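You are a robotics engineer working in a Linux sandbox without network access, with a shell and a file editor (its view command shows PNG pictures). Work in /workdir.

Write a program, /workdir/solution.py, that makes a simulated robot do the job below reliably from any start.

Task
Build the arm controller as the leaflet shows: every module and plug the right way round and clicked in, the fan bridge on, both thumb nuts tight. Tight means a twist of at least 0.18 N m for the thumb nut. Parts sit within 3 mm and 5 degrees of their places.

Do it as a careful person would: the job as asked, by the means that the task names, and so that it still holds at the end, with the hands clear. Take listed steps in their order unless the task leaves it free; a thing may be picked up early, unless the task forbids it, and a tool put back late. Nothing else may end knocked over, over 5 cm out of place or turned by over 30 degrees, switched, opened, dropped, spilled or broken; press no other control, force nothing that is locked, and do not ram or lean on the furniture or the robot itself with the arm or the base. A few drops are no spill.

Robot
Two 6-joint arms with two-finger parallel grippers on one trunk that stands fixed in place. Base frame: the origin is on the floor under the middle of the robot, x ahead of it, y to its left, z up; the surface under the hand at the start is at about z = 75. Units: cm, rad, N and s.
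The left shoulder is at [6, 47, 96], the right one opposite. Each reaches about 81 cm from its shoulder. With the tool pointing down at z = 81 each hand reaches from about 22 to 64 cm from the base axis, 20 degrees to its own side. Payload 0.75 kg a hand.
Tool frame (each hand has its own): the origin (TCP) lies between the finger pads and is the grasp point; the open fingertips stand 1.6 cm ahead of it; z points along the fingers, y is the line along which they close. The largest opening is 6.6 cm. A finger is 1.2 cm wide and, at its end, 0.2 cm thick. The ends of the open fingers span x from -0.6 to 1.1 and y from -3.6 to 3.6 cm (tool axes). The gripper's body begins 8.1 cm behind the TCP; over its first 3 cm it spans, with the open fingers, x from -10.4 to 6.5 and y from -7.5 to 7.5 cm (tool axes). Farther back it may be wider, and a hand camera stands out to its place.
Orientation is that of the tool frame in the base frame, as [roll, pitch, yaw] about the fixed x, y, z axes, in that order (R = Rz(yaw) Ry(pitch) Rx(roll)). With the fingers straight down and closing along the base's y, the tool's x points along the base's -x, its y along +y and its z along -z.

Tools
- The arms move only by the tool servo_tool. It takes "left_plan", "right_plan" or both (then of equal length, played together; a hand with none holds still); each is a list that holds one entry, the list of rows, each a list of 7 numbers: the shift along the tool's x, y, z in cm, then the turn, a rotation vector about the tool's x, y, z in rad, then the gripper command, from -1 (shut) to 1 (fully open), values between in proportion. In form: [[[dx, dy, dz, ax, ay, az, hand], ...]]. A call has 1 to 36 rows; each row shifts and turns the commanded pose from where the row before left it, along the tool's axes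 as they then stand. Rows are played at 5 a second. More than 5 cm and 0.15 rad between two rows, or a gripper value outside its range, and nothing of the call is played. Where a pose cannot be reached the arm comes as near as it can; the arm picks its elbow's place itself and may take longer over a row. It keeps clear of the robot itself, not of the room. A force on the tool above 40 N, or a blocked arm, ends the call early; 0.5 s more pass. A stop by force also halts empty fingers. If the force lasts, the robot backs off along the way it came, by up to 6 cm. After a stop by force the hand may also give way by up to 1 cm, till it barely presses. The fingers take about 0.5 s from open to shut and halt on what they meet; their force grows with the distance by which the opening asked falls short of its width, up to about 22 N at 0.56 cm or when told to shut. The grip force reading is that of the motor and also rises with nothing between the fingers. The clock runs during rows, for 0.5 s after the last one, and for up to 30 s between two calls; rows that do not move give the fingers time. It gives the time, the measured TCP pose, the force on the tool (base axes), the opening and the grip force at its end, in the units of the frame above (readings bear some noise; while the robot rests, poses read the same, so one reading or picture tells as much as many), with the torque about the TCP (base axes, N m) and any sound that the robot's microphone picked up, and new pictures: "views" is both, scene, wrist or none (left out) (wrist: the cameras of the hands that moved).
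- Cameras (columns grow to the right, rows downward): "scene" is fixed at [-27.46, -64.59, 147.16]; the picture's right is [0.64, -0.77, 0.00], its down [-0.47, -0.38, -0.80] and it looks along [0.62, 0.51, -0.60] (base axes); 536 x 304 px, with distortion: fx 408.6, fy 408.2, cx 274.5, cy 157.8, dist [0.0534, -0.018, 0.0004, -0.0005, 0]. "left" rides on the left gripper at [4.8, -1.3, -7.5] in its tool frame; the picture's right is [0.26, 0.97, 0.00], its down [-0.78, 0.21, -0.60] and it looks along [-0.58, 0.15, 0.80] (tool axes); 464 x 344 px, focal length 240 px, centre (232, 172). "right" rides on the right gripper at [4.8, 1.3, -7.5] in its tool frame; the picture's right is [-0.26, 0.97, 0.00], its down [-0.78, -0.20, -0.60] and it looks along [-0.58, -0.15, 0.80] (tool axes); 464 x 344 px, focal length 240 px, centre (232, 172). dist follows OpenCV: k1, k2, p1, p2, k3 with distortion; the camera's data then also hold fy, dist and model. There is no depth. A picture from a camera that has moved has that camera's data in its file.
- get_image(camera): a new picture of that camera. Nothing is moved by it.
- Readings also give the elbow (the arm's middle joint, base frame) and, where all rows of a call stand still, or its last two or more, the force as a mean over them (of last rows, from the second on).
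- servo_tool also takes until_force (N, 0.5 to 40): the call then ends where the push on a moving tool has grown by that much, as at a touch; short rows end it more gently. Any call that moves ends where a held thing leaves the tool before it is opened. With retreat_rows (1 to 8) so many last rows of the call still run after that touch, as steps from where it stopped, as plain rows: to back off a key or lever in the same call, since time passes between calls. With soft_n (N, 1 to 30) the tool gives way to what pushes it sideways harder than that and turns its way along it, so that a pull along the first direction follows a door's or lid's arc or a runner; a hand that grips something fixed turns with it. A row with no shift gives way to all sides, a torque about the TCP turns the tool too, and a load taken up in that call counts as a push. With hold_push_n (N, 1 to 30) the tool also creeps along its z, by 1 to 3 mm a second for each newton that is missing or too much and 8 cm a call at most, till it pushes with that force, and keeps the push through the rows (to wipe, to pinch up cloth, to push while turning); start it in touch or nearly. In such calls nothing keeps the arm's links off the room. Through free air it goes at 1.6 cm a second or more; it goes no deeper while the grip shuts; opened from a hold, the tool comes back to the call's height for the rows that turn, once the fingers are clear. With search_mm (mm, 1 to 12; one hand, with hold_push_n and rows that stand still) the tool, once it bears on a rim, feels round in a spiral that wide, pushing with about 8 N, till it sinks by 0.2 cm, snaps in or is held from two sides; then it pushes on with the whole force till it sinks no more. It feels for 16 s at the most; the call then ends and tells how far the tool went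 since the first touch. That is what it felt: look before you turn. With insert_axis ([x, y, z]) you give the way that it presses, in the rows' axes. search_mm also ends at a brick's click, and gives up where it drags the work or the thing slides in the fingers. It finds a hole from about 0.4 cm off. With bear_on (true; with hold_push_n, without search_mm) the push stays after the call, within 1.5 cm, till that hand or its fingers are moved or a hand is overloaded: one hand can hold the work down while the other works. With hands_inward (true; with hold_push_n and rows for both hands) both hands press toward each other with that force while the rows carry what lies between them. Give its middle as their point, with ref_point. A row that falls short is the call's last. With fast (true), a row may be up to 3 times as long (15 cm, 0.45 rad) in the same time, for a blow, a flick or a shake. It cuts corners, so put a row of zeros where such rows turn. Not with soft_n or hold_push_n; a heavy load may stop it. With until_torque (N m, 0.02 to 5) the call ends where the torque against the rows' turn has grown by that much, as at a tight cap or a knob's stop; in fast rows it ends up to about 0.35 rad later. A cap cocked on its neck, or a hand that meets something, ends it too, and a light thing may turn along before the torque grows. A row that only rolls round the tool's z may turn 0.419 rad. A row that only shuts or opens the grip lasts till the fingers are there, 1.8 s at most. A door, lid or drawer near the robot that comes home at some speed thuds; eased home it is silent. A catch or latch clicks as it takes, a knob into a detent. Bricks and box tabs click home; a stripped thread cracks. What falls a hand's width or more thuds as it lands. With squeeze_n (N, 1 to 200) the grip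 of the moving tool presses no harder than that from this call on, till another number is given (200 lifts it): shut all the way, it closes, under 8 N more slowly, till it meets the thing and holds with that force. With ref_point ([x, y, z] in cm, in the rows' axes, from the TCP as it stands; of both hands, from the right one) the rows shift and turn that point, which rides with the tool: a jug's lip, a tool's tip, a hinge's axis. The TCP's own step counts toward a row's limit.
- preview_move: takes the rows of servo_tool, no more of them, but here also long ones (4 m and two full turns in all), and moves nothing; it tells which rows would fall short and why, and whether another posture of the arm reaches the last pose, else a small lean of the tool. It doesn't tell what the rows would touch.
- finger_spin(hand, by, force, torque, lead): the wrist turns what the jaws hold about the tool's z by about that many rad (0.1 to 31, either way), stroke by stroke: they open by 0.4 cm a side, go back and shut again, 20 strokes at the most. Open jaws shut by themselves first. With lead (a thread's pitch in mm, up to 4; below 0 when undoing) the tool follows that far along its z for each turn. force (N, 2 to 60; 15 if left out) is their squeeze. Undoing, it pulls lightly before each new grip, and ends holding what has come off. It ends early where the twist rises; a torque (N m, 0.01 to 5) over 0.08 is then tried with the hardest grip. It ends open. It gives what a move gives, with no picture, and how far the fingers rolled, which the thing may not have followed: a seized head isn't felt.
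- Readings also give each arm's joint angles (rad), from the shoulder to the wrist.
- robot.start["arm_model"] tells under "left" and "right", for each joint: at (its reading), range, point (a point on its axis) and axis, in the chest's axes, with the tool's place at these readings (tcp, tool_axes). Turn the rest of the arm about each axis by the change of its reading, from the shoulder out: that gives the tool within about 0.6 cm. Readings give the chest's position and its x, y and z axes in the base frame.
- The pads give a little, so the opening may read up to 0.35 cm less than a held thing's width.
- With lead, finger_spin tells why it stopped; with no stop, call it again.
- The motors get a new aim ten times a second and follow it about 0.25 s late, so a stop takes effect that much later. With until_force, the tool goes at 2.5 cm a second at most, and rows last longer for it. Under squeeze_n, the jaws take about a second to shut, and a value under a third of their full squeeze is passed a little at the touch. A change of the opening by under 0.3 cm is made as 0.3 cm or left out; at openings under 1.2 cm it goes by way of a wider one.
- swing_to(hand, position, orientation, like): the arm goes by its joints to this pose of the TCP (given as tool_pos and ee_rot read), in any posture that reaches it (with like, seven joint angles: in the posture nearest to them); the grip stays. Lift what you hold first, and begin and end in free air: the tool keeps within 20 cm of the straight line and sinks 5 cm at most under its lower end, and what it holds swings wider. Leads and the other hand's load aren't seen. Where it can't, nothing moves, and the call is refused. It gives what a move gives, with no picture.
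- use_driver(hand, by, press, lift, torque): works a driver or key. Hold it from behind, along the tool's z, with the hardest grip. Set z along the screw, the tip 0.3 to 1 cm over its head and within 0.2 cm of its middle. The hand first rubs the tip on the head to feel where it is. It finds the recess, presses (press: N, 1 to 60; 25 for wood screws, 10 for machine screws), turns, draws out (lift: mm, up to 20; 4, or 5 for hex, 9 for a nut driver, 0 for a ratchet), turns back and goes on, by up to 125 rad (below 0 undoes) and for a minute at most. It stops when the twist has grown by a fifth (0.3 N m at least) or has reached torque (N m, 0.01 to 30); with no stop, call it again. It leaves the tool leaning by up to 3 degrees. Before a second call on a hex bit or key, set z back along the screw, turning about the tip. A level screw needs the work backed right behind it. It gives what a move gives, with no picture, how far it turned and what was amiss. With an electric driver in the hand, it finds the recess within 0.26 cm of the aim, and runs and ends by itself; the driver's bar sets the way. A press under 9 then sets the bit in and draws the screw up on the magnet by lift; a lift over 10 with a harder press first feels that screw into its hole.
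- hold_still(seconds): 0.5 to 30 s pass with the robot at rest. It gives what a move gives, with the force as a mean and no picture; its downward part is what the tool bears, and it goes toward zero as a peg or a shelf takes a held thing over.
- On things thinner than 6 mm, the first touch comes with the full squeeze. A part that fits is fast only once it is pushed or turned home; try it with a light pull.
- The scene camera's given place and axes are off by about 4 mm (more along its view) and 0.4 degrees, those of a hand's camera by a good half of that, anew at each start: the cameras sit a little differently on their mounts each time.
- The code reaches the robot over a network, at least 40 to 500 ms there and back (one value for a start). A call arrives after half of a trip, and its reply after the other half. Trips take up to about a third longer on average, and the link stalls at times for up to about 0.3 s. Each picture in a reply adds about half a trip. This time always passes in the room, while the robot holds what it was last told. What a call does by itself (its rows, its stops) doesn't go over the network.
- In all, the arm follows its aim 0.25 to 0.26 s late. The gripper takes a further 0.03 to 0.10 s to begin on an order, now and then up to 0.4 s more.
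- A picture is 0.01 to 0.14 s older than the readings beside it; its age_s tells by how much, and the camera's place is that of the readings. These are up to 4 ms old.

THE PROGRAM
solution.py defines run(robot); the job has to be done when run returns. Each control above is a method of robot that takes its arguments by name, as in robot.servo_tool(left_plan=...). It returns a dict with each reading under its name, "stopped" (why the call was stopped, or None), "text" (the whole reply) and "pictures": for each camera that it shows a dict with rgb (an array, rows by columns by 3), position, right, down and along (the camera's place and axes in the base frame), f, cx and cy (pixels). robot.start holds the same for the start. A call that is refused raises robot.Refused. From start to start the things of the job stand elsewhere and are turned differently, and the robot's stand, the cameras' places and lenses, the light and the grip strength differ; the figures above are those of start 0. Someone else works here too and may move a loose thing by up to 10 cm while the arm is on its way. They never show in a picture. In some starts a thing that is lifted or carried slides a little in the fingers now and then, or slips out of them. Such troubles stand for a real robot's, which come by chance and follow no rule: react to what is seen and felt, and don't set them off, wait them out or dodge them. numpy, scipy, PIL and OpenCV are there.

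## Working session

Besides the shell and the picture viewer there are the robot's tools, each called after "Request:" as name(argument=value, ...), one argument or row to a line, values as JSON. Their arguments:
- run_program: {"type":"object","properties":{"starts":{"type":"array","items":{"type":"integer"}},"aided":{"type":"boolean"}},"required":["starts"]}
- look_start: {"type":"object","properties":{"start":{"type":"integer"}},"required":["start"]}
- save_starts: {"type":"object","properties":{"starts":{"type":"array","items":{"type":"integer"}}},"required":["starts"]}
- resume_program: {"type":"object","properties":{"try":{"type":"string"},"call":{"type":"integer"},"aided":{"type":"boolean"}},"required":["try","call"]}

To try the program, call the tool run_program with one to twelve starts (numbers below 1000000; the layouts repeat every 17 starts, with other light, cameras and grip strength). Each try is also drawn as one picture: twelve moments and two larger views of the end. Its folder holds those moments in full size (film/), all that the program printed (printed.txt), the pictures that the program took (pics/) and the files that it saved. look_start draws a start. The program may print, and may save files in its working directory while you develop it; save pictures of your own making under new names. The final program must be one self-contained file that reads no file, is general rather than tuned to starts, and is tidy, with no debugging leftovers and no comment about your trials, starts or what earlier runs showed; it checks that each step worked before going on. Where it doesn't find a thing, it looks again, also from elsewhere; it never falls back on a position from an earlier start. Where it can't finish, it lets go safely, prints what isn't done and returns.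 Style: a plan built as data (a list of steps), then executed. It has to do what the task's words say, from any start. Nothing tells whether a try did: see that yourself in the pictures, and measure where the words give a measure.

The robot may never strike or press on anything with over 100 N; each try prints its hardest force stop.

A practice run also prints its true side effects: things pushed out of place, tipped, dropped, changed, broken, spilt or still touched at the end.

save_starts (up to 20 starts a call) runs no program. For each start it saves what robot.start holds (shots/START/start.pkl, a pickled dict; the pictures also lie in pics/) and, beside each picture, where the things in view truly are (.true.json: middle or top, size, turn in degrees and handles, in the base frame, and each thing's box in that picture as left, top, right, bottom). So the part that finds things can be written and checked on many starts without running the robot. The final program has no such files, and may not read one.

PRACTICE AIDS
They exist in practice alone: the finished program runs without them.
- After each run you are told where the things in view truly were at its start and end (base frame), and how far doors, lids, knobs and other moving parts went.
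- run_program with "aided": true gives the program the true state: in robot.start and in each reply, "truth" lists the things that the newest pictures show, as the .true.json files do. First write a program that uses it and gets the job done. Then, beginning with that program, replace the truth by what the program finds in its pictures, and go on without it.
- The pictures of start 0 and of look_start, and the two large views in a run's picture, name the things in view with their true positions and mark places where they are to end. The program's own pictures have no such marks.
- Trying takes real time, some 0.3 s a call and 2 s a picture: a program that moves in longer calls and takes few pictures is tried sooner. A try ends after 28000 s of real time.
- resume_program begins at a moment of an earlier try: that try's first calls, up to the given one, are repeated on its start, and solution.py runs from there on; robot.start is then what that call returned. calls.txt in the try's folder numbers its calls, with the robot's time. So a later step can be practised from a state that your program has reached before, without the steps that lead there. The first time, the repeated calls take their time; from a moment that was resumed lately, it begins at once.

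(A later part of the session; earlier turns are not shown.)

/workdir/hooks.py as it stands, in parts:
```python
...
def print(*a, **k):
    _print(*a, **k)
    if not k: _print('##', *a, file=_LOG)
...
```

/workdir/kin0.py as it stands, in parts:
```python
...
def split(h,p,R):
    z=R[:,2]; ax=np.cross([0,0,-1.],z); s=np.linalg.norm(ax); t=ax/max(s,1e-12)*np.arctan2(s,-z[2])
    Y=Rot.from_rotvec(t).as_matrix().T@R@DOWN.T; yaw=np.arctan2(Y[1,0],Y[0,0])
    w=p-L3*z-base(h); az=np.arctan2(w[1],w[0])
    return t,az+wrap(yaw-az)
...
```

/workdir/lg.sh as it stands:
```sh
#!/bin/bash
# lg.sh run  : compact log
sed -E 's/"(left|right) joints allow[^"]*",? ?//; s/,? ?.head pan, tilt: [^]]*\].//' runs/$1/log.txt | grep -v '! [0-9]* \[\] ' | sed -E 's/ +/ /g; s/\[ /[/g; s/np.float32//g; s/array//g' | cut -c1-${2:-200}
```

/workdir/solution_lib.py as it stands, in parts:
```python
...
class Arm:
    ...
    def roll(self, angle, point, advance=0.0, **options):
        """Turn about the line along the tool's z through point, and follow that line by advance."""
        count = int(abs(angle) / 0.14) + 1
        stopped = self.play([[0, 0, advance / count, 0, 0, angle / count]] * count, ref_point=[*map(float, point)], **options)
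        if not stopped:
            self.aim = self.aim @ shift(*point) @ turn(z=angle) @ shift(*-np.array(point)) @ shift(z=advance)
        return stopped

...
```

```bash
cd /workdir; ./lg.sh 038_start306 230 | sed -n '/== screw_on/,$p' | grep -v "identify\|hunches" | head -110
```

```text
== screw_on ('thumb nut', 'first stud') t 965
 route thumb nut 14.2 right spot [27.01 -1.09] up [0. 0. 1.] 0.8s
 route thumb nut 13.0 right spot [27.01 -1.09] up [0. 0. 1.] 1.0s
pick thumb nut right across [1. -0. 0.] tilt 0.00 at [39.97 -8.73 75.42] call 555
 look 62 right board 0.50 [-0.6 -0.1 -0.1 0.3 -0.1 0.5] sd [0.1 0.2 0.3]
 follow thumb nut 0.69 1.00 [-0.5 0.1 0.2 -0. 0. 1.1]
 look 63 right board 0.44 [-0.2 0.3 -0.2 0.2 -0.3 0.2] sd [0.1 0.2 0.2]
 follow thumb nut 0.70 1.00 [0.1 0.5 0.5 -0. 0. 0.3]
 ease 7 steps, left 0.06 [-1. 1.2] F [0.6 0.3 2.7]
 holds w 2.49 [-0. -1.2 -0.6 -0.2 0. 0. ]
 withdraw 4 steps worst 3.2
 carried 15 rows, top 6.0 off [5. -1. 10.]
 look 64 right board 0.65 [-0.1 -0.9 1.8 -0.4 -0.1 0.3] sd [0.2 0.1 0.3]
 in hand [-0.2 -1.4 -0.7 -0.1 -0. -0.1] | 0.60 [-0.2 0.1 0.1] 0.59 [-0.6 0.7 0.1] 0.71 [0.4 -2. 8.9]
 ease 13 steps, left 0.25 [-0.5 0.6] F [-1.5 -3.2 7.6]
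 withdraw 9 steps worst 4.0
 route thumb nut 13.1 right spot [27.02 3.4 ] up [0. 0. 1.] 0.8s
 route thumb nut 1.3 left 0.7s
pick thumb nut left across [0. 1. 0.] tilt -0.00 at [27.05 -0.85 75. ] call 599
 look 65 left board 0.72 [0.6 0.7 -0.3 0. -0.2 0.1] sd [0.2 0.2 0.3]
 follow thumb nut 0.67 1.00 [-0.2 0.4 0.1 0. -0. -0.5]
 look 66 left board 0.67 [0.2 0.6 0.5 -0.2 -0.4 0.1] sd [0.2 0.2 0.2]
 follow thumb nut 0.54 1.00 [-0. 0.1 0.3 0. -0. -1.1]
 ease 6 steps, left 0.06 [-1.3 2.1] F [-2.3 5. 1.8]
 holds w 2.49 [1.4 -0. -0.6 0. -0.7 0. ]
 withdraw 6 steps worst 1.9
 carried 15 rows, top 9.8 off [1. -4. 4.]
 look 67 left board 0.84 [-0. -0. -0.6 -0.1 0. -0.1] sd [0.2 0.1 0.2]
 in hand [1.1 0.1 -0.3 0.1 -1. -0. ] | 0.75 [0.3 -0.3 -0.3] 0.80 [1.2 -1.7 0. ] 0.80 [1.2 -1.8 0.1]
 look 68 left board 0.82 [-0. 0.1 -0.6 -0.1 0. -0.1] sd [0.2 0.1 0.2]
 in hand [1.1 0.1 -0.3 0.1 -1. -0. ] | 0.75 [0.3 -0.3 -0.3] 0.81 [1.3 -1.8 -0. ] 0.81 [1.3 -1.8 -0.1]
 ease 17 steps, left 0.29 [1.5 -1.7] F [-2.4 1.7 9.4]
 press 1 steps NO CLICK F [0.71 -0.71 12.37] moved [-0.1 -0.7 -0.3]
 press 0 steps NO CLICK F [0.71 -0.71 12.37] moved [0. 0. 0.]
 ! 644 ['stopped in row 23 (left hand): the torque grew by the amount asked; the commanded pose is now the measured one'] F [0.6 -0.7 3.5] T -0.06
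 roll -2.36 -> 0.58 T -0.060 F [0.6 -0.7 3.5] w 2.46 moved [-11.6 2.2 -5.7]
 withdraw 6 steps worst 2.0
 look 69 left board 0.69 [-0.3 0.6 -0.4 0.3 0.2 -0. ] sd [0.1 0.1 0.1]
## setback: the thumb nut is not to be seen in its place
 look 70 left board 0.78 [-0. -0.4 -0.1 0.1 -0.1 -0.2] sd [0.3 0.3 0.3]
 found thumb nut [-27.1 77.1 31. -179. 2.6 -0.7]
 look 71 left board 0.66 [-0.1 0.2 0.1 -0.2 0. -0. ] sd [0.3 0.2 0.3]
 look 72 left board 0.79 [0.3 0.2 -0.3 0.3 -0. -0.1] sd [0.2 0.2 0.2]
 look 73 left board 0.79 [-0.4 -0. -0. 0. -0. 0. ] sd [0.2 0.2 0.3]
 settle thumb nut 3 0.64 (([34.77, 12.49, 77.82]), ([-0.02, -0.03, -1. ]))
 route thumb nut 13.7 right spot [27.01 -4.1 ] up [0. 0. 1.] 0.8s
 route thumb nut inf None 2.3s
pick thumb nut right across [-1. 0. 0.] tilt 0.12 at [39.95 -15.68 75.42] call 659
 look 74 right board 0.70 [0.3 -0.2 -0.3 0.3 -0.4 -0.1] sd [0.4 0.4 0.4]
 follow thumb nut 0.91 1.00 [-0.6 -0.2 0.1 0. -0. 0.8]
 look 75 right board 0.54 [0.5 -0.2 -0.2 -0. -0.1 0.1] sd [0.5 0.4 0.3]
 follow thumb nut 0.77 1.00 [-0.1 0.3 0.1 0. -0. 3.1]
 ease 9 steps, left 0.05 [-0.1 1.1] F [0.6 -0.1 2.5]
 holds w 2.49 [-0. -1.2 -0.5 -0.4 0. -0. ]
 withdraw 6 steps worst 4.0
 carried 14 rows, top 4.4 off [5. -0. 14.]
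 look 76 right board 0.43 [0. 0.6 0.6 -0.1 0. 0. ] sd [0.2 0.3 0.3]
 in hand [0.2 -1.3 -0.6 -0.4 -0.1 -0.1] | 0.75 [0.2 0.1 -0. ] 0.75 [0. 0.3 -0. ] 0.75 [0. 0.4 0.1]
 ease 16 steps, left 0.07 [0.3 1.8] F [-1.6 -3.3 8.5]
 withdraw 8 steps worst 2.2
 route thumb nut 1.3 left 0.6s
 route thumb nut inf None 3.0s
pick thumb nut left across [0. 1. 0.] tilt -0.00 at [27.13 -3.74 75. ] call 710
 look 77 left board 0.67 [0.7 0.7 0.5 -0.1 0.1 0.1] sd [0.2 0.2 0.3]
 follow thumb nut 0.65 1.00 [0.5 -0.1 0.1 0. -0. -0.5]
 look 78 left board 0.61 [0.8 0.4 0.2 -0. -0.2 0. ] sd [0.2 0.2 0.2]
 follow thumb nut 0.52 1.00 [0.1 0.4 0.3 0. -0. 0.7]
 ease 7 steps, left -0.11 [-0.6 1.2] F [-0.9 2.8 2. ]
 holds w 2.49 [0.6 0. 1.1 0. -0.3 0. ]
 withdraw 4 steps worst 3.8
 carried 17 rows, top 9.6 off [0. -4. 4.]
 look 79 left board 0.82 [-0.2 -0.3 -0.6 0.5 0. 0.1] sd [0.2 0.1 0.2]
 in hand [0.4 0.1 1.4 -0. -0.6 -0.1] | 0.79 [0.2 -0.3 -0.3] 0.80 [0.8 -1.3 0. ] 0.80 [0.9 -1.4 0.1]
 look 80 left board 0.81 [-0.2 -0.1 -0.7 0.4 0.1 0.1] sd [0.2 0.1 0.2]
 in hand [0.4 0. 1.4 -0. -0.6 0. ] | 0.78 [0.2 -0.2 -0.3] 0.80 [0.8 -1.3 -0. ] 0.80 [0.8 -1.2 -0.2]
 ease 13 steps, left 0.35 [1. -0.8] F [-2.6 1.4 9.8]
 press 1 steps NO CLICK F [1.33 -0.67 11.93] moved [-0. -0.2 -0.1]
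 press 0 steps NO CLICK F [1.33 -0.67 11.93] moved [0. 0. 0.]
 roll -2.37 -> 2.69 T 0.050 F [-3.5 2.8 10. ] w 2.49 moved [-5.5 -1.7 -1.9]
 withdraw 3 steps worst 2.6
 look 81 left board 0.76 [0. -0.4 -0.2 0.1 0.1 0.3] sd [0.1 0.1 0.1]
## setback: the thumb nut is not to be seen in its place
 look 82 left board 0.78 [0.2 -0.3 0.1 0.1 0.1 -0.3] sd [0.3 0.3 0.3]
 look 83 left board 0.68 [-0.3 0.1 0.1 -0.1 0.1 0. ] sd [0.3 0.4 0.4]
 look 84 left board 0.76 [0.2 0. 0.4 -0. -0. 0. ] sd [0.2 0.1 0.2]
 look 85 left board 0.74 [-0.3 -0.3 -0.2 0. 0.1 -0. ] sd [0.2 0.3 0.4]
 settle thumb nut 3 0.40 (([30.98, 12.17, 76.95]), ([-0.87, 0.06, -0.49]))
 look 86 left board 0.80 [0.4 -0.3 -0.4 0.1 0.1 -0.1] sd [0.3 0.3 0.3]
 look 87 left board 0.77 [-0.1 -0.5 0.3 0. -0.1 0. ] sd [0.4 0.5 0.3]
 look 88 left board 0.86 [0.1 -0. 0.6 0. -0.1 -0. ] sd [0.4 0.4 0.4]
 look 89 left board 0.75 [0.2 0.2 0.4 -0. 0.1 -0.1] sd [0.5 0.4 0.5]
 look 90 left board 0.78 [0.2 -0.3 0. 0. -0.2 -0.1] sd [0.3 0.3 0.3]
 look 91 left board 0.72 [-0.3 -0.3 -0.1 0.1 -0.1 -0. ] sd [0.5 0.5 0.6]
 look 92 right board 0.82 [-0.2 0.7 -0.6 -0.3 -0.1 -0.2] sd [0.5 0.3 0.5]
 look 93 right board 0.73 [0.8 -0.4 0.2 -0.1 0.2 -0.1] sd [0.4 0.4 0.3]
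 look 94 left board 0.77 [-0. 0.1 -0.2 0. -0.1 -0. ] sd [0.5 0.5 0.5]
 look 95 left board 0.77 [0.3 0.4 0.7 -0. 0.1 0.1] sd [0.4 0.3 0.4]
 look 96 left board 0.79 [-0.1 0.1 -0.2 -0. -0. -0.1] sd [0.4 0.4 0.3]
 look 97 left board 0.84 [-0.2 0.2 -0. -0. -0. -0.1] sd [0.5 0.6 0.6]
 look 98 left board 0.80 [-0. -0. 0. 0. 0. 0.1] sd [0.5 0.4 0.5]
 look 99 left board 0.80 [0.1 -0.4 0.2 0.1 0. 0. ] sd [0.4 0.4 0.3]
 look 100 left board 0.75 [0. -0.3 -0.2 0.1 -0. 0. ] sd [0.5 0.5 0.6]
 look 101 right board 0.77 [-0.4 -0.1 -0.6 -0.1 -0.2 -0. ] sd [0.6 0.6 0.7]
 look 102 right board 0.65 [0.2 -0.8 0.7 0. 0.1 0. ] sd [0.4 0.4 0.4]
 look 103 right board 0.69 [-0.2 -0.2 0.2 -0. 0.1 0.1] sd [0.3 0.4 0.4]
 look 104 right board 0.73 [0.3 -0.3 -0.7 -0.1 -0.1 -0.1] sd [0.2 0.2 0.2]
 look 105 left board 0.74 [-0.1 -0.4 -0.1 0.1 0.1 -0. ] sd [0.2 0.3 0.4]
 settle thumb nut 3 0.39 (([31.51, 12.36, 76.31]), ([-0.53, 0.05, 0.85]))
 look 106 left board 0.75 [0. 0.2 -0. 0. -0. 0.1] sd [0.3 0.3 0.3]
 look 107 left board 0.78 [0.1 -0.2 0.1 0. -0. -0. ] sd [0.4 0.5 0.3]
```

```bash
cd /workdir; cat > t27.py <<'E'
import glob,re,sys,numpy as np
def nums(s): return np.array([float(x) for x in re.findall(r'-?\d+\.?\d*',s)])
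for run in sorted(sum((glob.glob('runs/'+p+'*') for p in sys.argv[1:]),[])):
    try: L=open(run+'/log.txt').read().split('\n')
    except OSError: continue
    on=False
    for i,l in enumerate(L):
        if l.startswith('=='): on='screw_on' in l
        if on and l.strip().startswith('ease') and 'in hand' in L[i-1] and 'in hand' in L[i-3]:
            nxt=[x.strip() for x in L[i+1:i+12] if '!' not in x]
            left,ex,ey=nums(l.split('left')[1])[:3]
            fits=nums(L[i-1].split('|')[1]); 
            if nxt[0].startswith('press'):
                mv=nums(nxt[0].split('moved')[1]); roll=next((x for x in nxt if x.startswith('roll')),'moved 0 0 0'); rm=nums(roll.split('moved')[1])
                res=next((x for x in nxt if x.startswith(('inspect','##'))),'')
                print(run[5:],'left %5.2f err %4.1f %4.1f'%(left,ex,ey),'press %4.1f'%mv[2],'-> %5.2f'%(left+mv[2]/10),'free',fits[5:7],'roll',rm,re.sub(' +',' ',res)[18:50])
            else: print(run[5:],'left %5.2f err %4.1f %4.1f'%(left,ex,ey),'RETRY', 'free',fits[5:7])
E
python3 t27.py 031 032 036 038
```

```text
031_start15 left  0.04 err  0.1  0.5 press -0.2 ->  0.02 free [ 0.4 -1.5] roll [-1.  -0.6 -2. ] 0.64 1.00 [ 0.1 -0.3 0.6 0.2 0.2
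031_start15 left  0.01 err -1.2 -0.6 press -0.2 -> -0.01 free [-0.6 -0.7] roll [ 0.7 -0.  -3.1] 0.74 1.00 [ 0. -0. 0.3 0.1 -0. 0
031_start20 left  0.16 err -0.5  0.0 press -0.1 ->  0.15 free [0.3 0.3] roll [ 0.8  0.8 -1.2] 0.66 1.00 [-0.3 -0.1 0.5 0. -0. 
031_start20 left  0.17 err  0.0  0.3 press -0.1 ->  0.16 free [ 0.6 -1.7] roll [-0.4  0.9 -1.1] 0.74 1.00 [-0. 0.2 1.1 -0. 0.1 0
032_start21 left  0.07 err -0.6  0.8 press -0.1 ->  0.06 free [ 0.6 -1.7] roll [ 0.5  1.  -1.3] 0.62 1.00 [-0. -0.1 0.7 -0. 0.1 
032_start21 left  0.13 err -0.1  0.3 press -0.2 ->  0.11 free [ 1.1 -3.1] roll [-1.1  0.3 -1.1] umb nut is not to be seen in its
032_start25 left  0.10 err -0.4  0.1 press -0.1 ->  0.09 free [ 0.8 -0.5] roll [-0.9 -1.3 -1.5] 0.65 1.00 [ 0.1 -0.3 0.6 0.1 0.2
032_start25 left  0.10 err -0.4 -0.5 press -0.1 ->  0.09 free [ 0.6 -0.8] roll [ 0.3  0.9 -1.2] 0.80 1.00 [ 0.1 0.1 0.3 -0. 0.1 
032_start27 left  0.05 err  0.0  0.4 press  0.0 ->  0.05 free [-0.1 -0.5] roll [ 1.3  0.4 -2. ] 0.67 1.00 [ 0.1 -0.2 0.4 0.1 0.1
032_start27 left  0.13 err  0.5  0.3 press  0.0 ->  0.13 free [ 0.5 -2.1] roll [ 0.7 -0.9 -0.8] 0.75 1.00 [ 0. -0.2 0.6 0.1 0.1 
032_start28 left  0.09 err  0.1  0.5 press -0.1 ->  0.08 free [ 0.3 -0.4] roll [-1.4 -1.3 -0.7] 0.68 1.00 [ 0. -0.1 0.3 -0.1 0. 
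032_start28 left -0.11 err -0.6 -0.5 press  0.0 -> -0.11 free [ 0.8 -1.2] roll [ 0.3 -0.3 -1.1] 0.77 1.00 [ 0.1 0.1 1.4 -0.1 0.1
032_start29 left  0.00 err -0.4  0.8 press  0.0 ->  0.00 free [ 0.3 -1. ] roll [ 0.3 -0.2 -1.3] 0.68 1.00 [-0.1 -0.1 0.5 -0.2 -0
032_start29 left  0.37 err  0.8  0.9 press  0.0 ->  0.37 free [-0.3 -1.6] roll [ 0.9 -0.6 -5.1] 0.79 1.00 [ 0.1 0. 0.8 -0. 0.1 -
032_start31 left  0.01 err  0.1  0.8 press  0.0 ->  0.01 free [ 0.2 -1.1] roll [-1.4 -1.5 -1.1] 0.69 1.00 [ 0. -0.2 0.5 0.1 0.2 
032_start31 left  0.10 err  1.0  0.5 press  0.0 ->  0.10 free [ 1.  -2.7] roll [-1.8 -1.2 -0.8] 0.78 1.00 [ 0.1 -0.3 0.9 0.1 0.1
036_start208 left  0.32 err  0.9 -0.5 press -3.7 -> -0.05 free [ 0.2 -0.8] roll [ 1.5  2.  -0.7] 0.73 1.00 [ 0.1 -0.1 0.5 0.1 0.1
036_start208 left  0.09 err  0.7  0.2 press -0.2 ->  0.07 free [ 0.  -1.6] roll [ 1.9 -0.6 -1.1] 0.75 1.00 [ 0. -0.2 0.5 0.1 0. -
036_start249 left  0.08 err  0.2  0.3 press -0.1 ->  0.07 free [ 0.4 -0.8] roll [-1.4 -0.7 -2.1] 0.79 1.00 [-0.2 -0.2 0.4 0.1 0. 
036_start249 left  0.12 err  0.3 -0.5 press  0.0 ->  0.12 free [0.3 0. ] roll [ 0.5 -0.  -1.5] 0.84 1.00 [ 0. -0. 0.4 -0. 0.1 0
036_start256 left  0.04 err -0.1  0.3 press  0.0 ->  0.04 free [-0.3 -0.3] roll [ 0.   0.7 -0.9] 0.69 1.00 [ 0. -0.1 0.3 -0.1 -0.
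036_start256 left  0.16 err -0.3  0.2 press -0.1 ->  0.15 free [-0.1 -1.2] roll [ 2.4 -0.5 -1.1] 0.80 1.00 [-0. -0.1 0.4 -0.1 -0.
036_start34 left -0.04 err -0.4  1.1 press  0.0 -> -0.04 free [ 0.7 -1.5] roll [-0.6  0.1 -0.9] 0.78 1.00 [-0.1 -0.1 0.7 0.1 0.1
036_start34 left  0.06 err -1.1 -0.3 press -0.3 ->  0.03 free [ 0.8 -1.9] roll [-0.1  0.6 -1.2] 0.91 1.00 [ 0. 0.1 0.7 -0.1 0.1 
036_start37 left  0.02 err -0.5  0.4 press -0.1 ->  0.01 free [ 0.4 -0.5] roll [ 0.3  0.4 -1.5] 0.78 1.00 [-0.2 -0.2 0.4 0. -0. 
036_start37 left  0.15 err  0.3  0.2 press -0.1 ->  0.14 free [ 0.3 -0.9] roll [-1.   0.9 -1.5] 0.90 1.00 [ 0.1 0.1 0.9 -0.1 0.1
036_start41 left  0.04 err -0.1  0.7 press  0.0 ->  0.04 free [-0.  -1.2] roll [-0.6 -0.1 -1.2] 0.71 1.00 [-0. -0.2 0.5 -0. -0. 
036_start41 left  0.09 err  0.3 -0.2 press -0.0 ->  0.09 free [ 1.4 -2.7] roll [-0.3  0.4 -1.2] 0.77 1.00 [-0.1 -0.2 1. -0. 0. -
036_start43 left  0.08 err  0.2  0.7 press  0.0 ->  0.08 free [ 0.4 -0.6] roll [-0.5 -0.1 -1.9] 0.72 1.00 [ 0. -0.1 0.4 -0. -0. 
036_start43 left  0.24 err -0.6 -0.3 press  0.0 ->  0.24 free [0.2 0.2] roll [ 0.4  0.3 -2.2] 0.87 1.00 [ 0.1 0.1 0.8 -0.1 0.1
036_start44 left  0.13 err -0.1 -0.0 press  0.0 ->  0.13 free [ 0.1 -1. ] roll [-0.3 -0.1 -1.3] 0.73 1.00 [-0.1 -0.3 0.8 0.2 0.1
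036_start44 left  0.11 err -0.1 -0.1 press -0.0 ->  0.11 free [ 0.5 -2.3] roll [-0.8  0.1 -0.7] 0.84 1.00 [ 0. -0.2 0.6 0.1 0. -
036_start46 left  0.30 err  1.3 -2.6 press -0.3 ->  0.27 free [ 1.2 -2. ] roll [-3.9 -1.9 -1. ] umb nut is not to be seen in its
036_start46 left  0.15 err -0.7  0.1 press -0.2 ->  0.13 free [-0.1  0. ] roll [ 1.   0.3 -0.7] 0.76 1.00 [-0.1 -0.2 0.5 0.1 0.1
036_start46 left  0.02 err -0.3  0.1 press -0.1 ->  0.01 free [ 0.2 -1.2] roll [ 0.  -0.2 -1.4] 0.85 1.00 [ 0.1 -0.1 0.3 0. 0.1 
036_start50 left  0.03 err -0.4  0.7 press -0.0 ->  0.03 free [ 0.  -0.7] roll [-0.2 -0.2 -1.1] 0.80 1.00 [-0. -0.2 0.5 0.1 0. -
036_start50 left  0.06 err -0.2 -0.5 press -0.1 ->  0.05 free [ 0.4 -1.3] roll [ 0.9 -0.3 -1.4] 0.90 1.00 [ 0.1 0. 0.3 -0. 0.2 0
036_start56 left  0.05 err -0.2  0.5 press  0.0 ->  0.05 free [ 0.4 -1.3] roll [ 0.3 -0.2 -1.5] 0.77 1.00 [-0.2 -0.2 0.5 0. -0.1
036_start56 left  0.09 err -0.3  0.5 press -0.1 ->  0.08 free [-0.3 -0.7] roll [-0.   0.1 -0.9] 0.85 1.00 [0. 0.1 0.4 0. 0.1 0. 
036_start88 left  0.35 err  0.4 -0.3 press -3.2 ->  0.03 free [ 0.5 -0.5] roll [ 0.9  0.9 -2.6] 0.79 1.00 [-0.1 -0.2 0.4 0.1 0. 
036_start88 left  0.13 err -0.2  0.6 press -0.1 ->  0.12 free [ 0.4 -1.1] roll [ 0.5 -0.3 -1.3] 0.89 1.00 [ 0. 0.2 1. -0.1 0. -0
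038_start306 left  0.29 err  1.5 -1.7 press -0.3 ->  0.26 free [ 1.3 -1.8] roll [-11.6   2.2  -5.7] umb nut is not to be seen in its
038_start306 left  0.35 err  1.0 -0.8 press -0.1 ->  0.34 free [ 0.8 -1.3] roll [-5.5 -1.7 -1.9] umb nut is not to be seen in its
038_start307 left  0.40 err  0.5 -1.0 press -1.0 ->  0.30 free [ 1. -2.] roll [-0.  -1.2 -0.7] umb nut is not to be seen in its
038_start307 left  0.01 err  1.2  0.5 press -2.5 -> -0.24 free [ 0.4 -1.6] roll [-1.3 -0.5 -1.4] 0.67 1.00 [ 0.6 0. 0.9 0.1 0.2 -
038_start307 left  0.04 err  0.9 -0.5 press -0.8 -> -0.04 free [ 1.3 -2.2] roll [-1.2  0.3 -1.9] 0.77 1.00 [ 0.5 -0.1 0.5 0. 0.2 
038_start309 left  0.09 err -0.6  0.5 press -0.0 ->  0.09 free [ 0.5 -0.5] roll [-1.2 -0.9 -3. ] 0.77 1.00 [-0.3 -0.2 0.8 0. -0. 
038_start309 left  0.53 err  1.4  0.7 RETRY free [ 0.8 -2.3]
038_start309 left  0.11 err -0.0 -0.1 press  0.0 ->  0.11 free [ 0.6 -2.1] roll [-0.6  1.2 -1.8] 0.89 1.00 [ 0. 0. 0.5 -0. 0.1 0.
038_start310 left  0.00 err  0.3  0.0 press  0.0 ->  0.00 free [ 0.2 -0.4] roll [ 0.5  0.5 -2.5] 0.69 1.00 [-0.1 -0.2 0.5 -0. -0.
038_start310 left  0.02 err  0.5  0.0 press -0.2 ->  0.00 free [ 0.6 -2.1] roll [ 1.2 -0.4 -1.3] 0.78 1.00 [ 0. -0.1 0.4 -0. 0. -
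038_start311 left  0.14 err  0.0  0.6 press  0.0 ->  0.14 free [ 0.5 -1.8] roll [ 0.2  0.7 -1.9] 0.76 1.00 [-0.1 -0.4 1. 0.1 0. -
038_start311 left  0.13 err  0.2  0.2 press -0.1 ->  0.12 free [ 0. -0.] roll [-0.4  0.1 -2.1] 0.84 1.00 [ 0. -0. 0.4 0.1 0. 0.
038_start312 left  0.16 err  0.1  0.0 press  0.0 ->  0.16 free [ 0.2 -0.6] roll [ 0.5 -0.2 -1.1] 0.77 1.00 [ 0.1 -0.2 0.8 0.1 0.1
038_start312 left  0.18 err  0.1 -0.0 press -0.0 ->  0.18 free [ 0.2 -1.8] roll [-2.3  0.5 -0.9] 0.79 1.00 [-0. -0.2 0.5 0. 0. -0
038_start313 left  0.10 err -0.1 -0.2 press  0.0 ->  0.10 free [ 0.3 -0.8] roll [ 0.2 -0.5 -0.9] 0.70 1.00 [ 0.1 -0.2 0.5 0.1 0.2
038_start313 left -0.02 err  0.3  0.0 press -0.0 -> -0.02 free [ 0.9 -3.2] roll [ 0.8 -0.3 -0.7] 0.82 1.00 [-0.2 -0.4 1. 0.1 0. -
038_start314 left  0.11 err  0.2  0.1 press -0.1 ->  0.10 free [ 0.5 -0.4] roll [-0.3  0.  -1.5] 0.75 1.00 [-0. -0.1 0.4 0.1 0. -
038_start314 left -0.06 err  0.4 -0.1 press -0.0 -> -0.06 free [ 0.4 -0.8] roll [ 1.1 -0.2 -4.4] 0.83 1.00 [ 0.1 0.2 1.1 -0.1 0.1
038_start315 left  0.11 err -0.4  0.4 press  0.0 ->  0.11 free [1.1 0.1] roll [ 0.1 -0.4 -1.1] 0.77 1.00 [-0.1 -0.2 0.5 0.1 0.1
038_start315 left  0.43 err  0.3  1.6 RETRY free [-0.4 -1.2]
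038_start315 left  0.19 err -0.1 -0.5 press  0.0 ->  0.19 free [ 0. -0.] roll [ 0.1 -0.1 -1.9] 0.84 1.00 [ 0.2 0. 0.6 -0.1 0.1 
038_start317 left  0.29 err  0.4 -0.2 press -3.5 -> -0.06 free [ 0.8 -1.9] roll [-1.3 -0.6 -0.9] 0.77 1.00 [ 0. -0.3 1. 0.2 0.1 -
038_start317 left  0.11 err  0.5  0.4 press -0.0 ->  0.11 free [ 0.8 -1.6] roll [-1.4  2.3 -1.6] 0.87 1.00 [ 0.2 0. 0.5 -0.1 0.2 
038_start318 left -0.01 err -0.1 -0.3 press  0.0 -> -0.01 free [ 0.3 -0.5] roll [-0.7 -0.3 -1.1] 0.75 1.00 [ 0. -0.2 0.4 0.1 0.1 
038_start318 left  0.12 err -1.0 -0.3 press -0.0 ->  0.12 free [ 0.6 -0.8] roll [-0.3  0.8 -2.3] 0.88 1.00 [ 0.1 -0. 0.4 -0. 0.2 
038_start322 left  0.07 err -0.2  0.4 press -0.0 ->  0.07 free [ 0.2 -0.5] roll [ 0.8  0.8 -0.8] 0.78 1.00 [-0. -0.2 0.4 0.1 0. -
038_start322 left  0.06 err -0.0 -0.3 press -0.9 -> -0.03 free [ 0.8 -1.8] roll [-2.6  3.2 -4.3] 0.92 1.00 [ 0.1 -0. 0.4 0. 0.1 0
```

```bash
cd /workdir; for r in 314 322; do echo ==== $r; ./lg.sh 038_start$r 700 | grep -B9 -A3 "setback: the thumb nut slipped" | grep -v "^ look"; done
```

```text
==== 314
 ease 6 steps, left -0.06 [0.4 -0.1] F [3.4 3.4 9.9]
 press 1 steps NO CLICK F [-3.68 -4.93 11.51] moved [0.2 0.1 -0. ]
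 press 0 steps NO CLICK F [-3.68 -4.93 11.51] moved [0. 0. 0.]
 roll -2.14 -> 2.69 T 0.030 F [0.2 0.3 12.7] w 2.44 moved [1.1 -0.2 -4.4]
 withdraw 4 steps worst 1.2
 inspect thumb nut 0.83 1.00 [0.1 0.2 1.1 -0.1 0.1 -0. ]
 centre 14 steps from 5.63 to 6.89 [0.7 1.4 7.2]
 trace [[1, -1, 7, 0, 0, -12, 5, 0, -2], [1, 0, 7, -1, -1, -15, 7, 0, -3], [1, 1, 7, 0, -1, -13, -2, 0, 3], [1, 2, 3, 0, -1, -6, -15, 0, 8], [0, 0, -5, 1, 0, -2, -12, 0, 3], [-1, -1, -6, -2, 0, 0, -8, 0, 2], [-1, -1, -2, -1, 1, -4, -2, -1, 1], [0, 1, 4, 0, 1, -9, -2, 0, 1], [0, 1, 4, 0, 2, -8, -8, -1, 5], [1, 2, 2, 2, 2, -4, -19, 0, 10], [0, 0, -5, 1, 2, 1, -17, 0, 6], [-1, 0, -6, 0, 3, 4, -16, 0, 5], [-2, -2, -5, -1, 2, 4, -11, 0, 5], [1, 1, 7, 0, 3, -4, -15, -1, 8]]
## setback: the thumb nut slipped out of the fingers
pick thumb nut left across [0. 1. 0.] tilt -0.00 at [38.31 2.26 80.97] call 891
 follow thumb nut 0.76 1.00 [0.3 0.2 0.1 0. -0. 2.4]
==== 322
 roll -2.25 -> -2.15 T 0.060 F [1.7 -0.8 3. ] w 2.33 moved [1.1 -0.6 -0.2]
 roll -2.15 -> -2.04 T 0.200 F [-0.4 -4. 1. ] w 2.28 moved [1.2 -0.7 0.1]
 wring False
 ! 1101 ['stopped in row 4 (right hand): the held thing left the tool; the commanded pose is now the measured one'] F [2.36 1.29 1.75] T 0.03
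 withdraw 2 steps worst 1.6
 inspect thumb nut 0.78 0.78 [0. -0.1 -0.1 0. 0.1 -0. ]
 centre 14 steps from 6.91 to 6.43 [8.2 -1.5 8. ]
 trace [[14, -2, 13, 1, -1, 2, -8, 0, 8], [12, 1, 11, 0, 0, 5, -16, 0, 10], [11, 0, 8, 8, -2, 8, -24, 0, 12], [11, 0, 8, 9, -3, 2, -16, -1, 4], [9, -1, 8, 9, -5, -4, -10, -2, 0], [9, -1, 8, 11, -7, -3, -18, -2, 4], [9, -1, 8, 11, -9, -3, -22, -3, 5], [9, -1, 8, 14, -12, -8, -18, -3, 1], [9, -1, 8, 14, -14, -10, -19, -4, -1], [9, -1, 8, 14, -16, -11, -22, -5, 0], [8, -2, 8, 17, -18, -16, -19, -6, -2], [8, -2, 8, 18, -21, -17, -20, -7, -2], [8, -1, 8, 20, -24, -18, -23, -7, 0], [8, -2, 8, 22, -26, -21, -23, -9, -2]]
## setback: the thumb nut slipped out of the fingers
pick thumb nut right across [-0. -1. 0.] tilt -0.00 at [43.89 -2.92 80.49] call 1124
 follow thumb nut 0.78 1.00 [0.1 -0.1 0. 0. 0. 1.9]
```

```bash
cd /workdir; cat runs/038_*/log.txt | grep centre | awk '{n[$2]++} END {for (k in n) print k, n[k]}' | sort -n | tr '\n' ';'; echo; cat runs/038_*/log.txt | grep -B1 trace | grep -v '^--' | sed -E 's/ +/ /g; s/, /,/g' | grep -A1 -E "centre 14.*( -?[3-9]\.[0-9]*\]| -?[3-9]\. \])" | grep -v '^--' | cut -c1-620 | head -24
```

```text
1 2;2 5;3 10;4 21;5 18;6 25;7 16;8 12;9 7;10 6;11 8;12 6;13 5;14 41;
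 centre 14 steps from 7.24 to 6.35 [ 1.4 -2.1 3. ]
 trace [[1,0,5,0,1,8,-7,0,4],[-1,1,-1,0,1,7,0,0,-1],[-1,1,-1,-1,1,5,6,0,-4],[0,0,3,-1,1,1,8,0,-3],[2,-2,7,-1,1,-1,-2,0,1],[0,-1,1,1,1,6,-8,0,4],[0,-1,1,0,1,8,-12,0,6],[-1,1,-4,0,1,8,-6,0,2],[-1,1,-4,-2,1,8,-1,0,-2],[-2,1,-3,-3,1,5,9,-1,-7],[0,1,3,-1,1,-1,13,0,-6],[0,0,4,0,1,-5,15,-1,-6],[0,-1,4,0,1,-8,17,0,-7],[1,-2,3,2,1,-5,7,0,-4]]
 centre 14 steps from 6.99 to 5.34 [-1.5 1.7 -5.4]
 trace [[0,1,9,0,1,-3,5,0,-1],[0,1,9,0,1,-7,6,0,1],[1,-1,12,0,1,-10,2,1,3],[2,-2,12,2,1,-8,-6,0,7],[0,1,0,0,1,-1,-4,1,4],[-1,1,0,-1,1,-4,1,0,0],[-1,0,1,0,1,-6,4,0,-1],[0,0,2,-1,0,-8,4,1,1],[0,0,2,1,0,-8,0,1,4],[1,-1,4,0,0,-9,-3,0,5],[2,-3,3,2,0,-5,-15,0,9],[-2,1,-8,0,0,2,-12,0,8],[-2,1,-8,0,-1,-1,0,1,0],[-1,2,-5,-2,-1,-5,8,0,-3]]
 centre 14 steps from 5.63 to 6.89 [0.7 1.4 7.2]
 trace [[1,-1,7,0,0,-12,5,0,-2],[1,0,7,-1,-1,-15,7,0,-3],[1,1,7,0,-1,-13,-2,0,3],[1,2,3,0,-1,-6,-15,0,8],[0,0,-5,1,0,-2,-12,0,3],[-1,-1,-6,-2,0,0,-8,0,2],[-1,-1,-2,-1,1,-4,-2,-1,1],[0,1,4,0,1,-9,-2,0,1],[0,1,4,0,2,-8,-8,-1,5],[1,2,2,2,2,-4,-19,0,10],[0,0,-5,1,2,1,-17,0,6],[-1,0,-6,0,3,4,-16,0,5],[-2,-2,-5,-1,2,4,-11,0,5],[1,1,7,0,3,-4,-15,-1,8]]
 centre 14 steps from 7.31 to 5.73 [-0.2 -0.9 -3.3]
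 trace [[0,0,6,-1,0,4,-1,-1,0],[0,0,4,-1,0,4,-1,-1,0],[0,1,4,1,0,2,-3,0,2],[0,1,2,1,1,1,-3,0,1],[0,-1,-1,0,1,2,-2,0,1],[0,-1,-1,0,1,1,2,0,-1],[0,-1,-1,-1,1,-1,6,0,-4],[0,-1,-1,-1,1,-2,9,0,-6],[0,-1,0,0,1,-4,11,-1,-5],[0,-1,0,-2,1,-6,15,-1,-6],[1,2,5,0,1,-8,9,-1,-4],[2,3,5,2,1,-5,0,0,0],[0,-1,-3,0,1,-2,3,-1,-2],[0,-1,-3,-1,0,-1,6,0,-5]]
 centre 14 steps from 7.25 to 6.32 [0.7 0.8 3.3]
 trace [[1,2,11,1,1,3,-8,0,3],[0,1,6,-1,1,7,-12,0,4],[-1,0,1,1,2,8,-10,0,5],[-1,-1,1,-2,2,5,-5,0,3],[1,1,6,-2,2,1,-8,0,4],[0,1,1,0,2,5,-12,1,6],[1,1,1,1,2,6,-16,0,7],[0,0,-2,0,2,7,-13,0,5],[0,-1,-2,-1,2,6,-9,0,2],[0,-1,-2,-1,1,5,-4,0,-2],[-1,-1,-2,0,1,4,0,0,-3],[-1,-1,0,-2,1,1,4,0,-3],[1,0,5,-1,1,-2,1,-1,-1],[1,1,3,0,1,-2,-1,0,0]]
 centre 14 steps from 6.74 to 6.63 [1.5 1.7 4.7]
 trace [[0,2,4,1,1,1,-3,0,1],[-1,1,-1,1,2,5,-6,0,2],[-1,1,-2,0,2,6,-6,1,1],[-1,0,-2,0,2,5,-2,1,-2],[-1,-1,-1,0,3,6,-1,0,0],[0,0,4,0,2,2,-1,1,1],[0,0,4,0,3,1,-4,0,3],[2,2,2,2,3,2,-9,0,3],[0,-1,-4,0,3,8,-10,0,4],[-1,-1,-4,-1,3,7,-2,0,-3],[-1,-2,-3,-1,2,6,2,0,-2],[0,-1,2,0,2,2,5,1,-3],[1,1,5,1,2,0,1,0,-1],[2,2,5,1,2,1,-8,1,4]]
 centre 14 steps from 7.27 to 5.74 [-1. -1.6 -3.7]
 trace [[-2,0,0,0,1,8,2,1,0],[-2,0,0,-2,1,4,9,1,-4],[-1,0,3,-1,1,2,9,1,-2],[0,0,3,0,1,-1,11,1,-2],[2,2,6,1,1,-2,3,1,1],[2,2,3,2,1,2,-5,1,3],[0,0,-5,0,2,9,-9,1,6],[-1,-1,-5,1,2,9,-1,1,-1],[-2,-3,-5,-1,1,6,9,1,-3],[1,1,5,0,1,0,7,1,-2],[1,1,5,0,1,2,-2,1,4],[2,2,3,1,1,4,-7,2,4],[-1,-2,-6,0,1,8,-2,2,2],[-1,-2,-4,-2,0,6,3,1,0]]
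 centre 14 steps from 7.16 to 5.66 [-0.6 -0.6 -3.4]
 trace [[0,0,2,-1,0,5,4,1,-5],[0,0,2,0,0,4,5,1,-4],[0,0,2,-1,0,2,6,1,-5],[0,0,2,0,0,1,5,1,-3],[0,1,2,0,0,0,6,1,-5],[1,1,1,1,1,1,3,1,-5],[0,0,-2,0,1,3,3,0,-5],[-1,-1,-2,-1,1,4,5,1,-6],[-1,-1,-2,-2,1,2,12,1,-8],[0,0,4,-2,1,-3,12,0,-8],[1,1,4,0,1,-1,3,1,-2],[1,1,1,1,1,0,2,1,-5],[0,0,-3,1,2,4,0,1,-3],[-1,-1,-3,-1,1,4,5,1,-7]]
 centre 14 steps from 6.94 to 6.7 [0.9 1.3 5.7]
 trace [[-1,0,-3,-1,1,9,-1,0,-1],[-2,-1,-4,-2,1,6,11,0,-8],[0,1,1,-1,1,4,10,1,-7],[0,1,3,-1,2,5,3,1,-2],[1,1,1,0,2,7,-1,2,-1],[1,1,1,0,2,10,-9,2,4],[0,1,0,0,2,10,-9,1,3],[-1,-2,-6,0,2,12,-2,1,0],[-2,-2,-4,-2,2,8,8,1,-4],[1,1,6,-2,2,2,5,1,-3],[2,2,6,1,2,6,-6,1,2],[-1,-1,-5,-1,2,11,-2,1,0],[-1,-2,-4,-2,2,7,12,0,-8],[1,1,6,-1,2,4,3,1,-1]]
 centre 14 steps from 6.48 to 5.65 [-0.6 -0.3 -3.1]
 trace [[0,-1,-4,-1,-1,5,2,0,-2],[0,-1,-4,-1,-1,4,8,0,-8],[-1,-2,-3,-2,-1,5,11,-1,-7],[1,0,4,-2,-2,-1,12,0,-7],[1,0,4,0,-2,2,2,0,1],[1,1,2,1,-2,1,2,0,-2],[0,-1,-3,0,-3,5,1,0,-1],[-1,0,-3,-1,-2,4,7,0,-6],[-1,-1,-2,-2,-2,3,10,0,-6],[0,0,2,-1,-2,-2,16,0,-9],[1,1,4,0,-1,-1,9,0,-5],[1,2,2,0,-1,3,-2,0,-1],[-1,0,-3,0,-1,9,-6,1,2],[-1,0,-3,-1,-1,7,2,1,-3]]
 centre 14 steps from 6.16 to 6.17 [1.1 1.6 5.2]
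 trace [[1,1,3,0,0,1,-4,1,0],[-1,-1,-4,3,0,3,2,0,-3],[-1,-1,-1,0,0,0,8,0,-6],[0,0,2,0,-1,-2,9,0,-6],[0,0,2,0,-1,-3,6,0,-4],[0,0,2,0,-1,-1,1,0,0],[1,1,2,1,-1,0,-3,0,2],[1,1,0,0,-1,1,-5,0,1],[0,-1,-4,6,-1,1,4,0,-6],[-1,-1,-4,-1,-1,-2,15,-1,-12],[-1,-1,-1,-1,-1,-5,19,0,-13],[-1,-1,0,-1,-1,-9,28,0,-17],[1,1,5,0,-1,-12,23,0,-14],[1,2,5,1,-1,-7,8,0,-6]]
 centre 14 steps from 6.91 to 6.43 [ 8.2 -1.5 8. ]
 trace [[14,-2,13,1,-1,2,-8,0,8],[12,1,11,0,0,5,-16,0,10],[11,0,8,8,-2,8,-24,0,12],[11,0,8,9,-3,2,-16,-1,4],[9,-1,8,9,-5,-4,-10,-2,0],[9,-1,8,11,-7,-3,-18,-2,4],[9,-1,8,11,-9,-3,-22,-3,5],[9,-1,8,14,-12,-8,-18,-3,1],[9,-1,8,14,-14,-10,-19,-4,-1],[9,-1,8,14,-16,-11,-22,-5,0],[8,-2,8,17,-18,-16,-19,-6,-2],[8,-2,8,18,-21,-17,-20,-7,-2],[8,-1,8,20,-24,-18,-23,-7,0],[8,-2,8,22,-26,-21,-23,-9,-2]]
```

```bash
cd /workdir; ./lg.sh 038_start322 200 | grep -v "^ look\|trace" | sed -n '/second stud/,$p' | tail -62; echo; ./lg.sh 038_start314 330 | grep -B8 -A6 "force" | grep -v trace
```

```text
 roll -2.27 -> -2.15 T 0.040 F [-1.5 -3.9 -0.5] w 2.38 moved [1.5 -0.7 0.2]
 roll -2.15 -> -2.04 T 0.130 F [1.3 -0.8 1.1] w 2.35 moved [1. -1. -0.1]
 wring False
 withdraw 3 steps worst 3.2
 inspect thumb nut 0.81 1.00 [0.1 -0.1 -0.2 0. 0.1 -0. ]
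 centre 3 steps from 7.07 to 5.5 [-0. -0.4 -1.5]
 ! 1073 ['stopped in row 3 (right hand): the torque grew by the amount asked; the commanded pose is now the measured one'] F [-5.8 -6.1 -0.4] T -0.11
 roll -2.69 -> -2.64 T -0.110 F [-5.8 -6.1 -0.4] w 2.45 moved [0.2 -0.1 0.1]
 withdraw 1 steps worst 0.4
 inspect thumb nut 0.79 1.00 [0.1 -0.1 -0. 0. 0.2 -0. ]
 centre 14 steps from 6.16 to 6.17 [1.1 1.6 5.2]
 roll -2.70 -> -2.67 T 0.120 F [-2.4 -4.9 2.1] w 2.42 moved [0.3 0.1 0. ]
 roll -2.67 -> -2.61 T 0.170 F [0.9 0.9 4.6] w 2.42 moved [0.4 -0. -0.4]
 roll -2.61 -> -2.54 T 0.180 F [-1.8 -3.5 -0.3] w 2.42 moved [0.2 0.1 -0.4]
 roll -2.54 -> -2.46 T 0.180 F [5.6 5.8 7.4] w 2.42 moved [0.1 -0.4 -0.2]
 roll -2.46 -> -2.38 T 0.260 F [-5.2 -6.7 -0.5] w 2.42 moved [-0.1 -0. 0.2]
 roll -2.38 -> -2.25 T -0.030 F [3. 2.6 3.8] w 2.4 moved [1.1 -0.8 -0.4]
 roll -2.25 -> -2.15 T 0.060 F [1.7 -0.8 3. ] w 2.33 moved [1.1 -0.6 -0.2]
 roll -2.15 -> -2.04 T 0.200 F [-0.4 -4. 1. ] w 2.28 moved [1.2 -0.7 0.1]
 wring False
 ! 1101 ['stopped in row 4 (right hand): the held thing left the tool; the commanded pose is now the measured one'] F [2.36 1.29 1.75] T 0.03
 withdraw 2 steps worst 1.6
 inspect thumb nut 0.78 0.78 [0. -0.1 -0.1 0. 0.1 -0. ]
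 centre 14 steps from 6.91 to 6.43 [8.2 -1.5 8. ]
## setback: the thumb nut slipped out of the fingers
pick thumb nut right across [-0. -1. 0.] tilt -0.00 at [43.89 -2.92 80.49] call 1124
 follow thumb nut 0.78 1.00 [0.1 -0.1 0. 0. 0. 1.9]
 follow thumb nut 0.65 1.00 [0. -0. 0.2 0. 0. 0. ]
 ease 8 steps, left 0.01 [-0.2 0.6] F [0.2 0.2 1.2]
 holds w 2.47 [0.2 -0. -0.1 0. 0.1 -0. ]
 press 1 steps NO CLICK F [1.76 1.79 12.81] moved [0. -0.1 -0.1]
 ! 1141 ['stopped in row 5 (right hand): the torque grew by the amount asked; the commanded pose is now the measured one'] F [-0.2 0. -0.9] T -0.23
 roll -2.33 -> -1.89 T -0.230 F [-0.2 0. -0.9] w 2.42 moved [-0.3 -0.3 -3.2]
 withdraw 3 steps worst 1.5
 inspect thumb nut 0.77 1.00 [0.1 -0. 0.1 -0. 0.2 0. ]
 centre 4 steps from 6.14 to 5.77 [0.1 0.1 1.2]
 roll -2.70 -> -2.69 T 0.190 F [4.7 4.4 1.9] w 2.5 moved [0.2 -0. -0. ]
 roll -2.69 -> -2.61 T 0.150 F [1.5 3.4 1.2] w 2.5 moved [0.1 0.2 -0.2]
 roll -2.61 -> -2.54 T 0.070 F [0.9 1.8 3.4] w 2.47 moved [-0.5 -0.4 0.2]
 roll -2.54 -> -2.46 T 0.090 F [4.3 5.6 3. ] w 2.45 moved [0.9 -0.1 -0.1]
 roll -2.46 -> -2.38 T 0.170 F [4.5 4.9 0.8] w 2.42 moved [0.3 -0. -0.2]
 roll -2.38 -> -2.29 T 0.280 F [1. 1.1 -0.2] w 2.45 moved [-0.8 -0. 0.1]
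 roll -2.29 -> -2.18 T 0.200 F [-2.1 -2.6 -0.4] w 2.47 moved [1.1 -0.1 0. ]
 roll -2.18 -> -2.03 T 0.030 F [1.6 -0.3 -0.3] w 2.42 moved [1.7 -1. 0. ]
 wring False
 withdraw 2 steps worst 0.9
 inspect thumb nut 0.79 1.00 [0.1 -0. -0. 0. 0.2 0. ]
 centre 4 steps from 6.45 to 5.5 [0.3 -0.3 -1.5]
 press 4 steps NO CLICK F [-0.34 -0.32 12.43] moved [0.3 -0.1 -0.3]
 ! 1175 ['stopped in row 5 (right hand): the torque grew by the amount asked; the commanded pose is now the measured one'] F [-1.2 -1.6 3.2] T -0.1
 roll -2.69 -> -2.19 T -0.100 F [-1.2 -1.6 3.2] w 2.45 moved [-2.4 0.5 -1.8]
 withdraw 4 steps worst 2.5
 inspect thumb nut 0.77 1.00 [0.1 -0. 0. -0. 0.2 0. ]
 centre 3 steps from 6.55 to 5.79 [-0.1 0.5 1.5]
 roll -2.70 -> -2.68 T 0.210 F [-4.3 -3.4 0.4] w 2.42 moved [-0.3 -0. 0.1]
 roll -2.68 -> -2.63 T 0.240 F [4.4 5.3 3. ] w 2.42 moved [0.2 0.1 -0.1]
 roll -2.63 -> -2.57 T 0.320 F [4.8 5.9 1. ] w 2.45 moved [0.3 -0.1 0. ]
 wring True
 withdraw 6 steps worst 3.5
 inspect thumb nut 0.81 1.00 [0. -0. 0.4 0. 0.1 0. ]
== draw_back () t 1707
## the controller is built

 in hand [-0. -0.8 0.4 0. 0.4 0.5] | 0.64 [0.5 0. -0.3] 0.64 [0.6 -0.4 -0.5] 0.64 [0.2 -0.4 -3.9]
 ease 8 steps, left -0.02 [0.4 0. ] F [-5.5 5.8 7.7]
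 press 5 steps NO CLICK F [-0.08 0.26 30.77] moved [-0.4 1.1 -3.2]
 withdraw 9 steps worst 3.4
 look 16 left board 0.76 [-0.2 0.2 0.3 -0.2 0. -0.1] sd [0.2 0.1 0.1]
 inspect regulator 0.89 1.00 [-0.1 -0.2 2.2 0.8 0. 0.6]
 look 17 left board 0.72 [0.2 -0. -0.4 -0. -0.1 0.1] sd [0.2 0.1 0.2]
 ease 7 steps, left 0.02 [-0.3 -0.5] F [-7.5 5.9 8.3]
 ! 134 ['heard: snap', 'stopped in row 3 (left hand): the force on the tool passed its limit at 43 N (the readings are from after the stop); the commanded pose is now the measured one'] F [-2.1 1.1 1.2] T 0.05
 press 7 steps click F [-2.1 1.1 1.2] moved [-0.8 0.4 -0.5]
 withdraw 5 steps worst 2.4
 look 18 left board 0.75 [-0. -0.1 -0.3 -0. 0. -0. ] sd [0.2 0.2 0.2]
 inspect regulator 0.90 0.82 [-0.1 -0.2 0.2 0.3 -0.1 -1.3]
== plug_in ('relay', 'relay') t 262
 route relay 9.6 right spot [36.09 -1.66] up [0. 0. 1.] 0.3s
```

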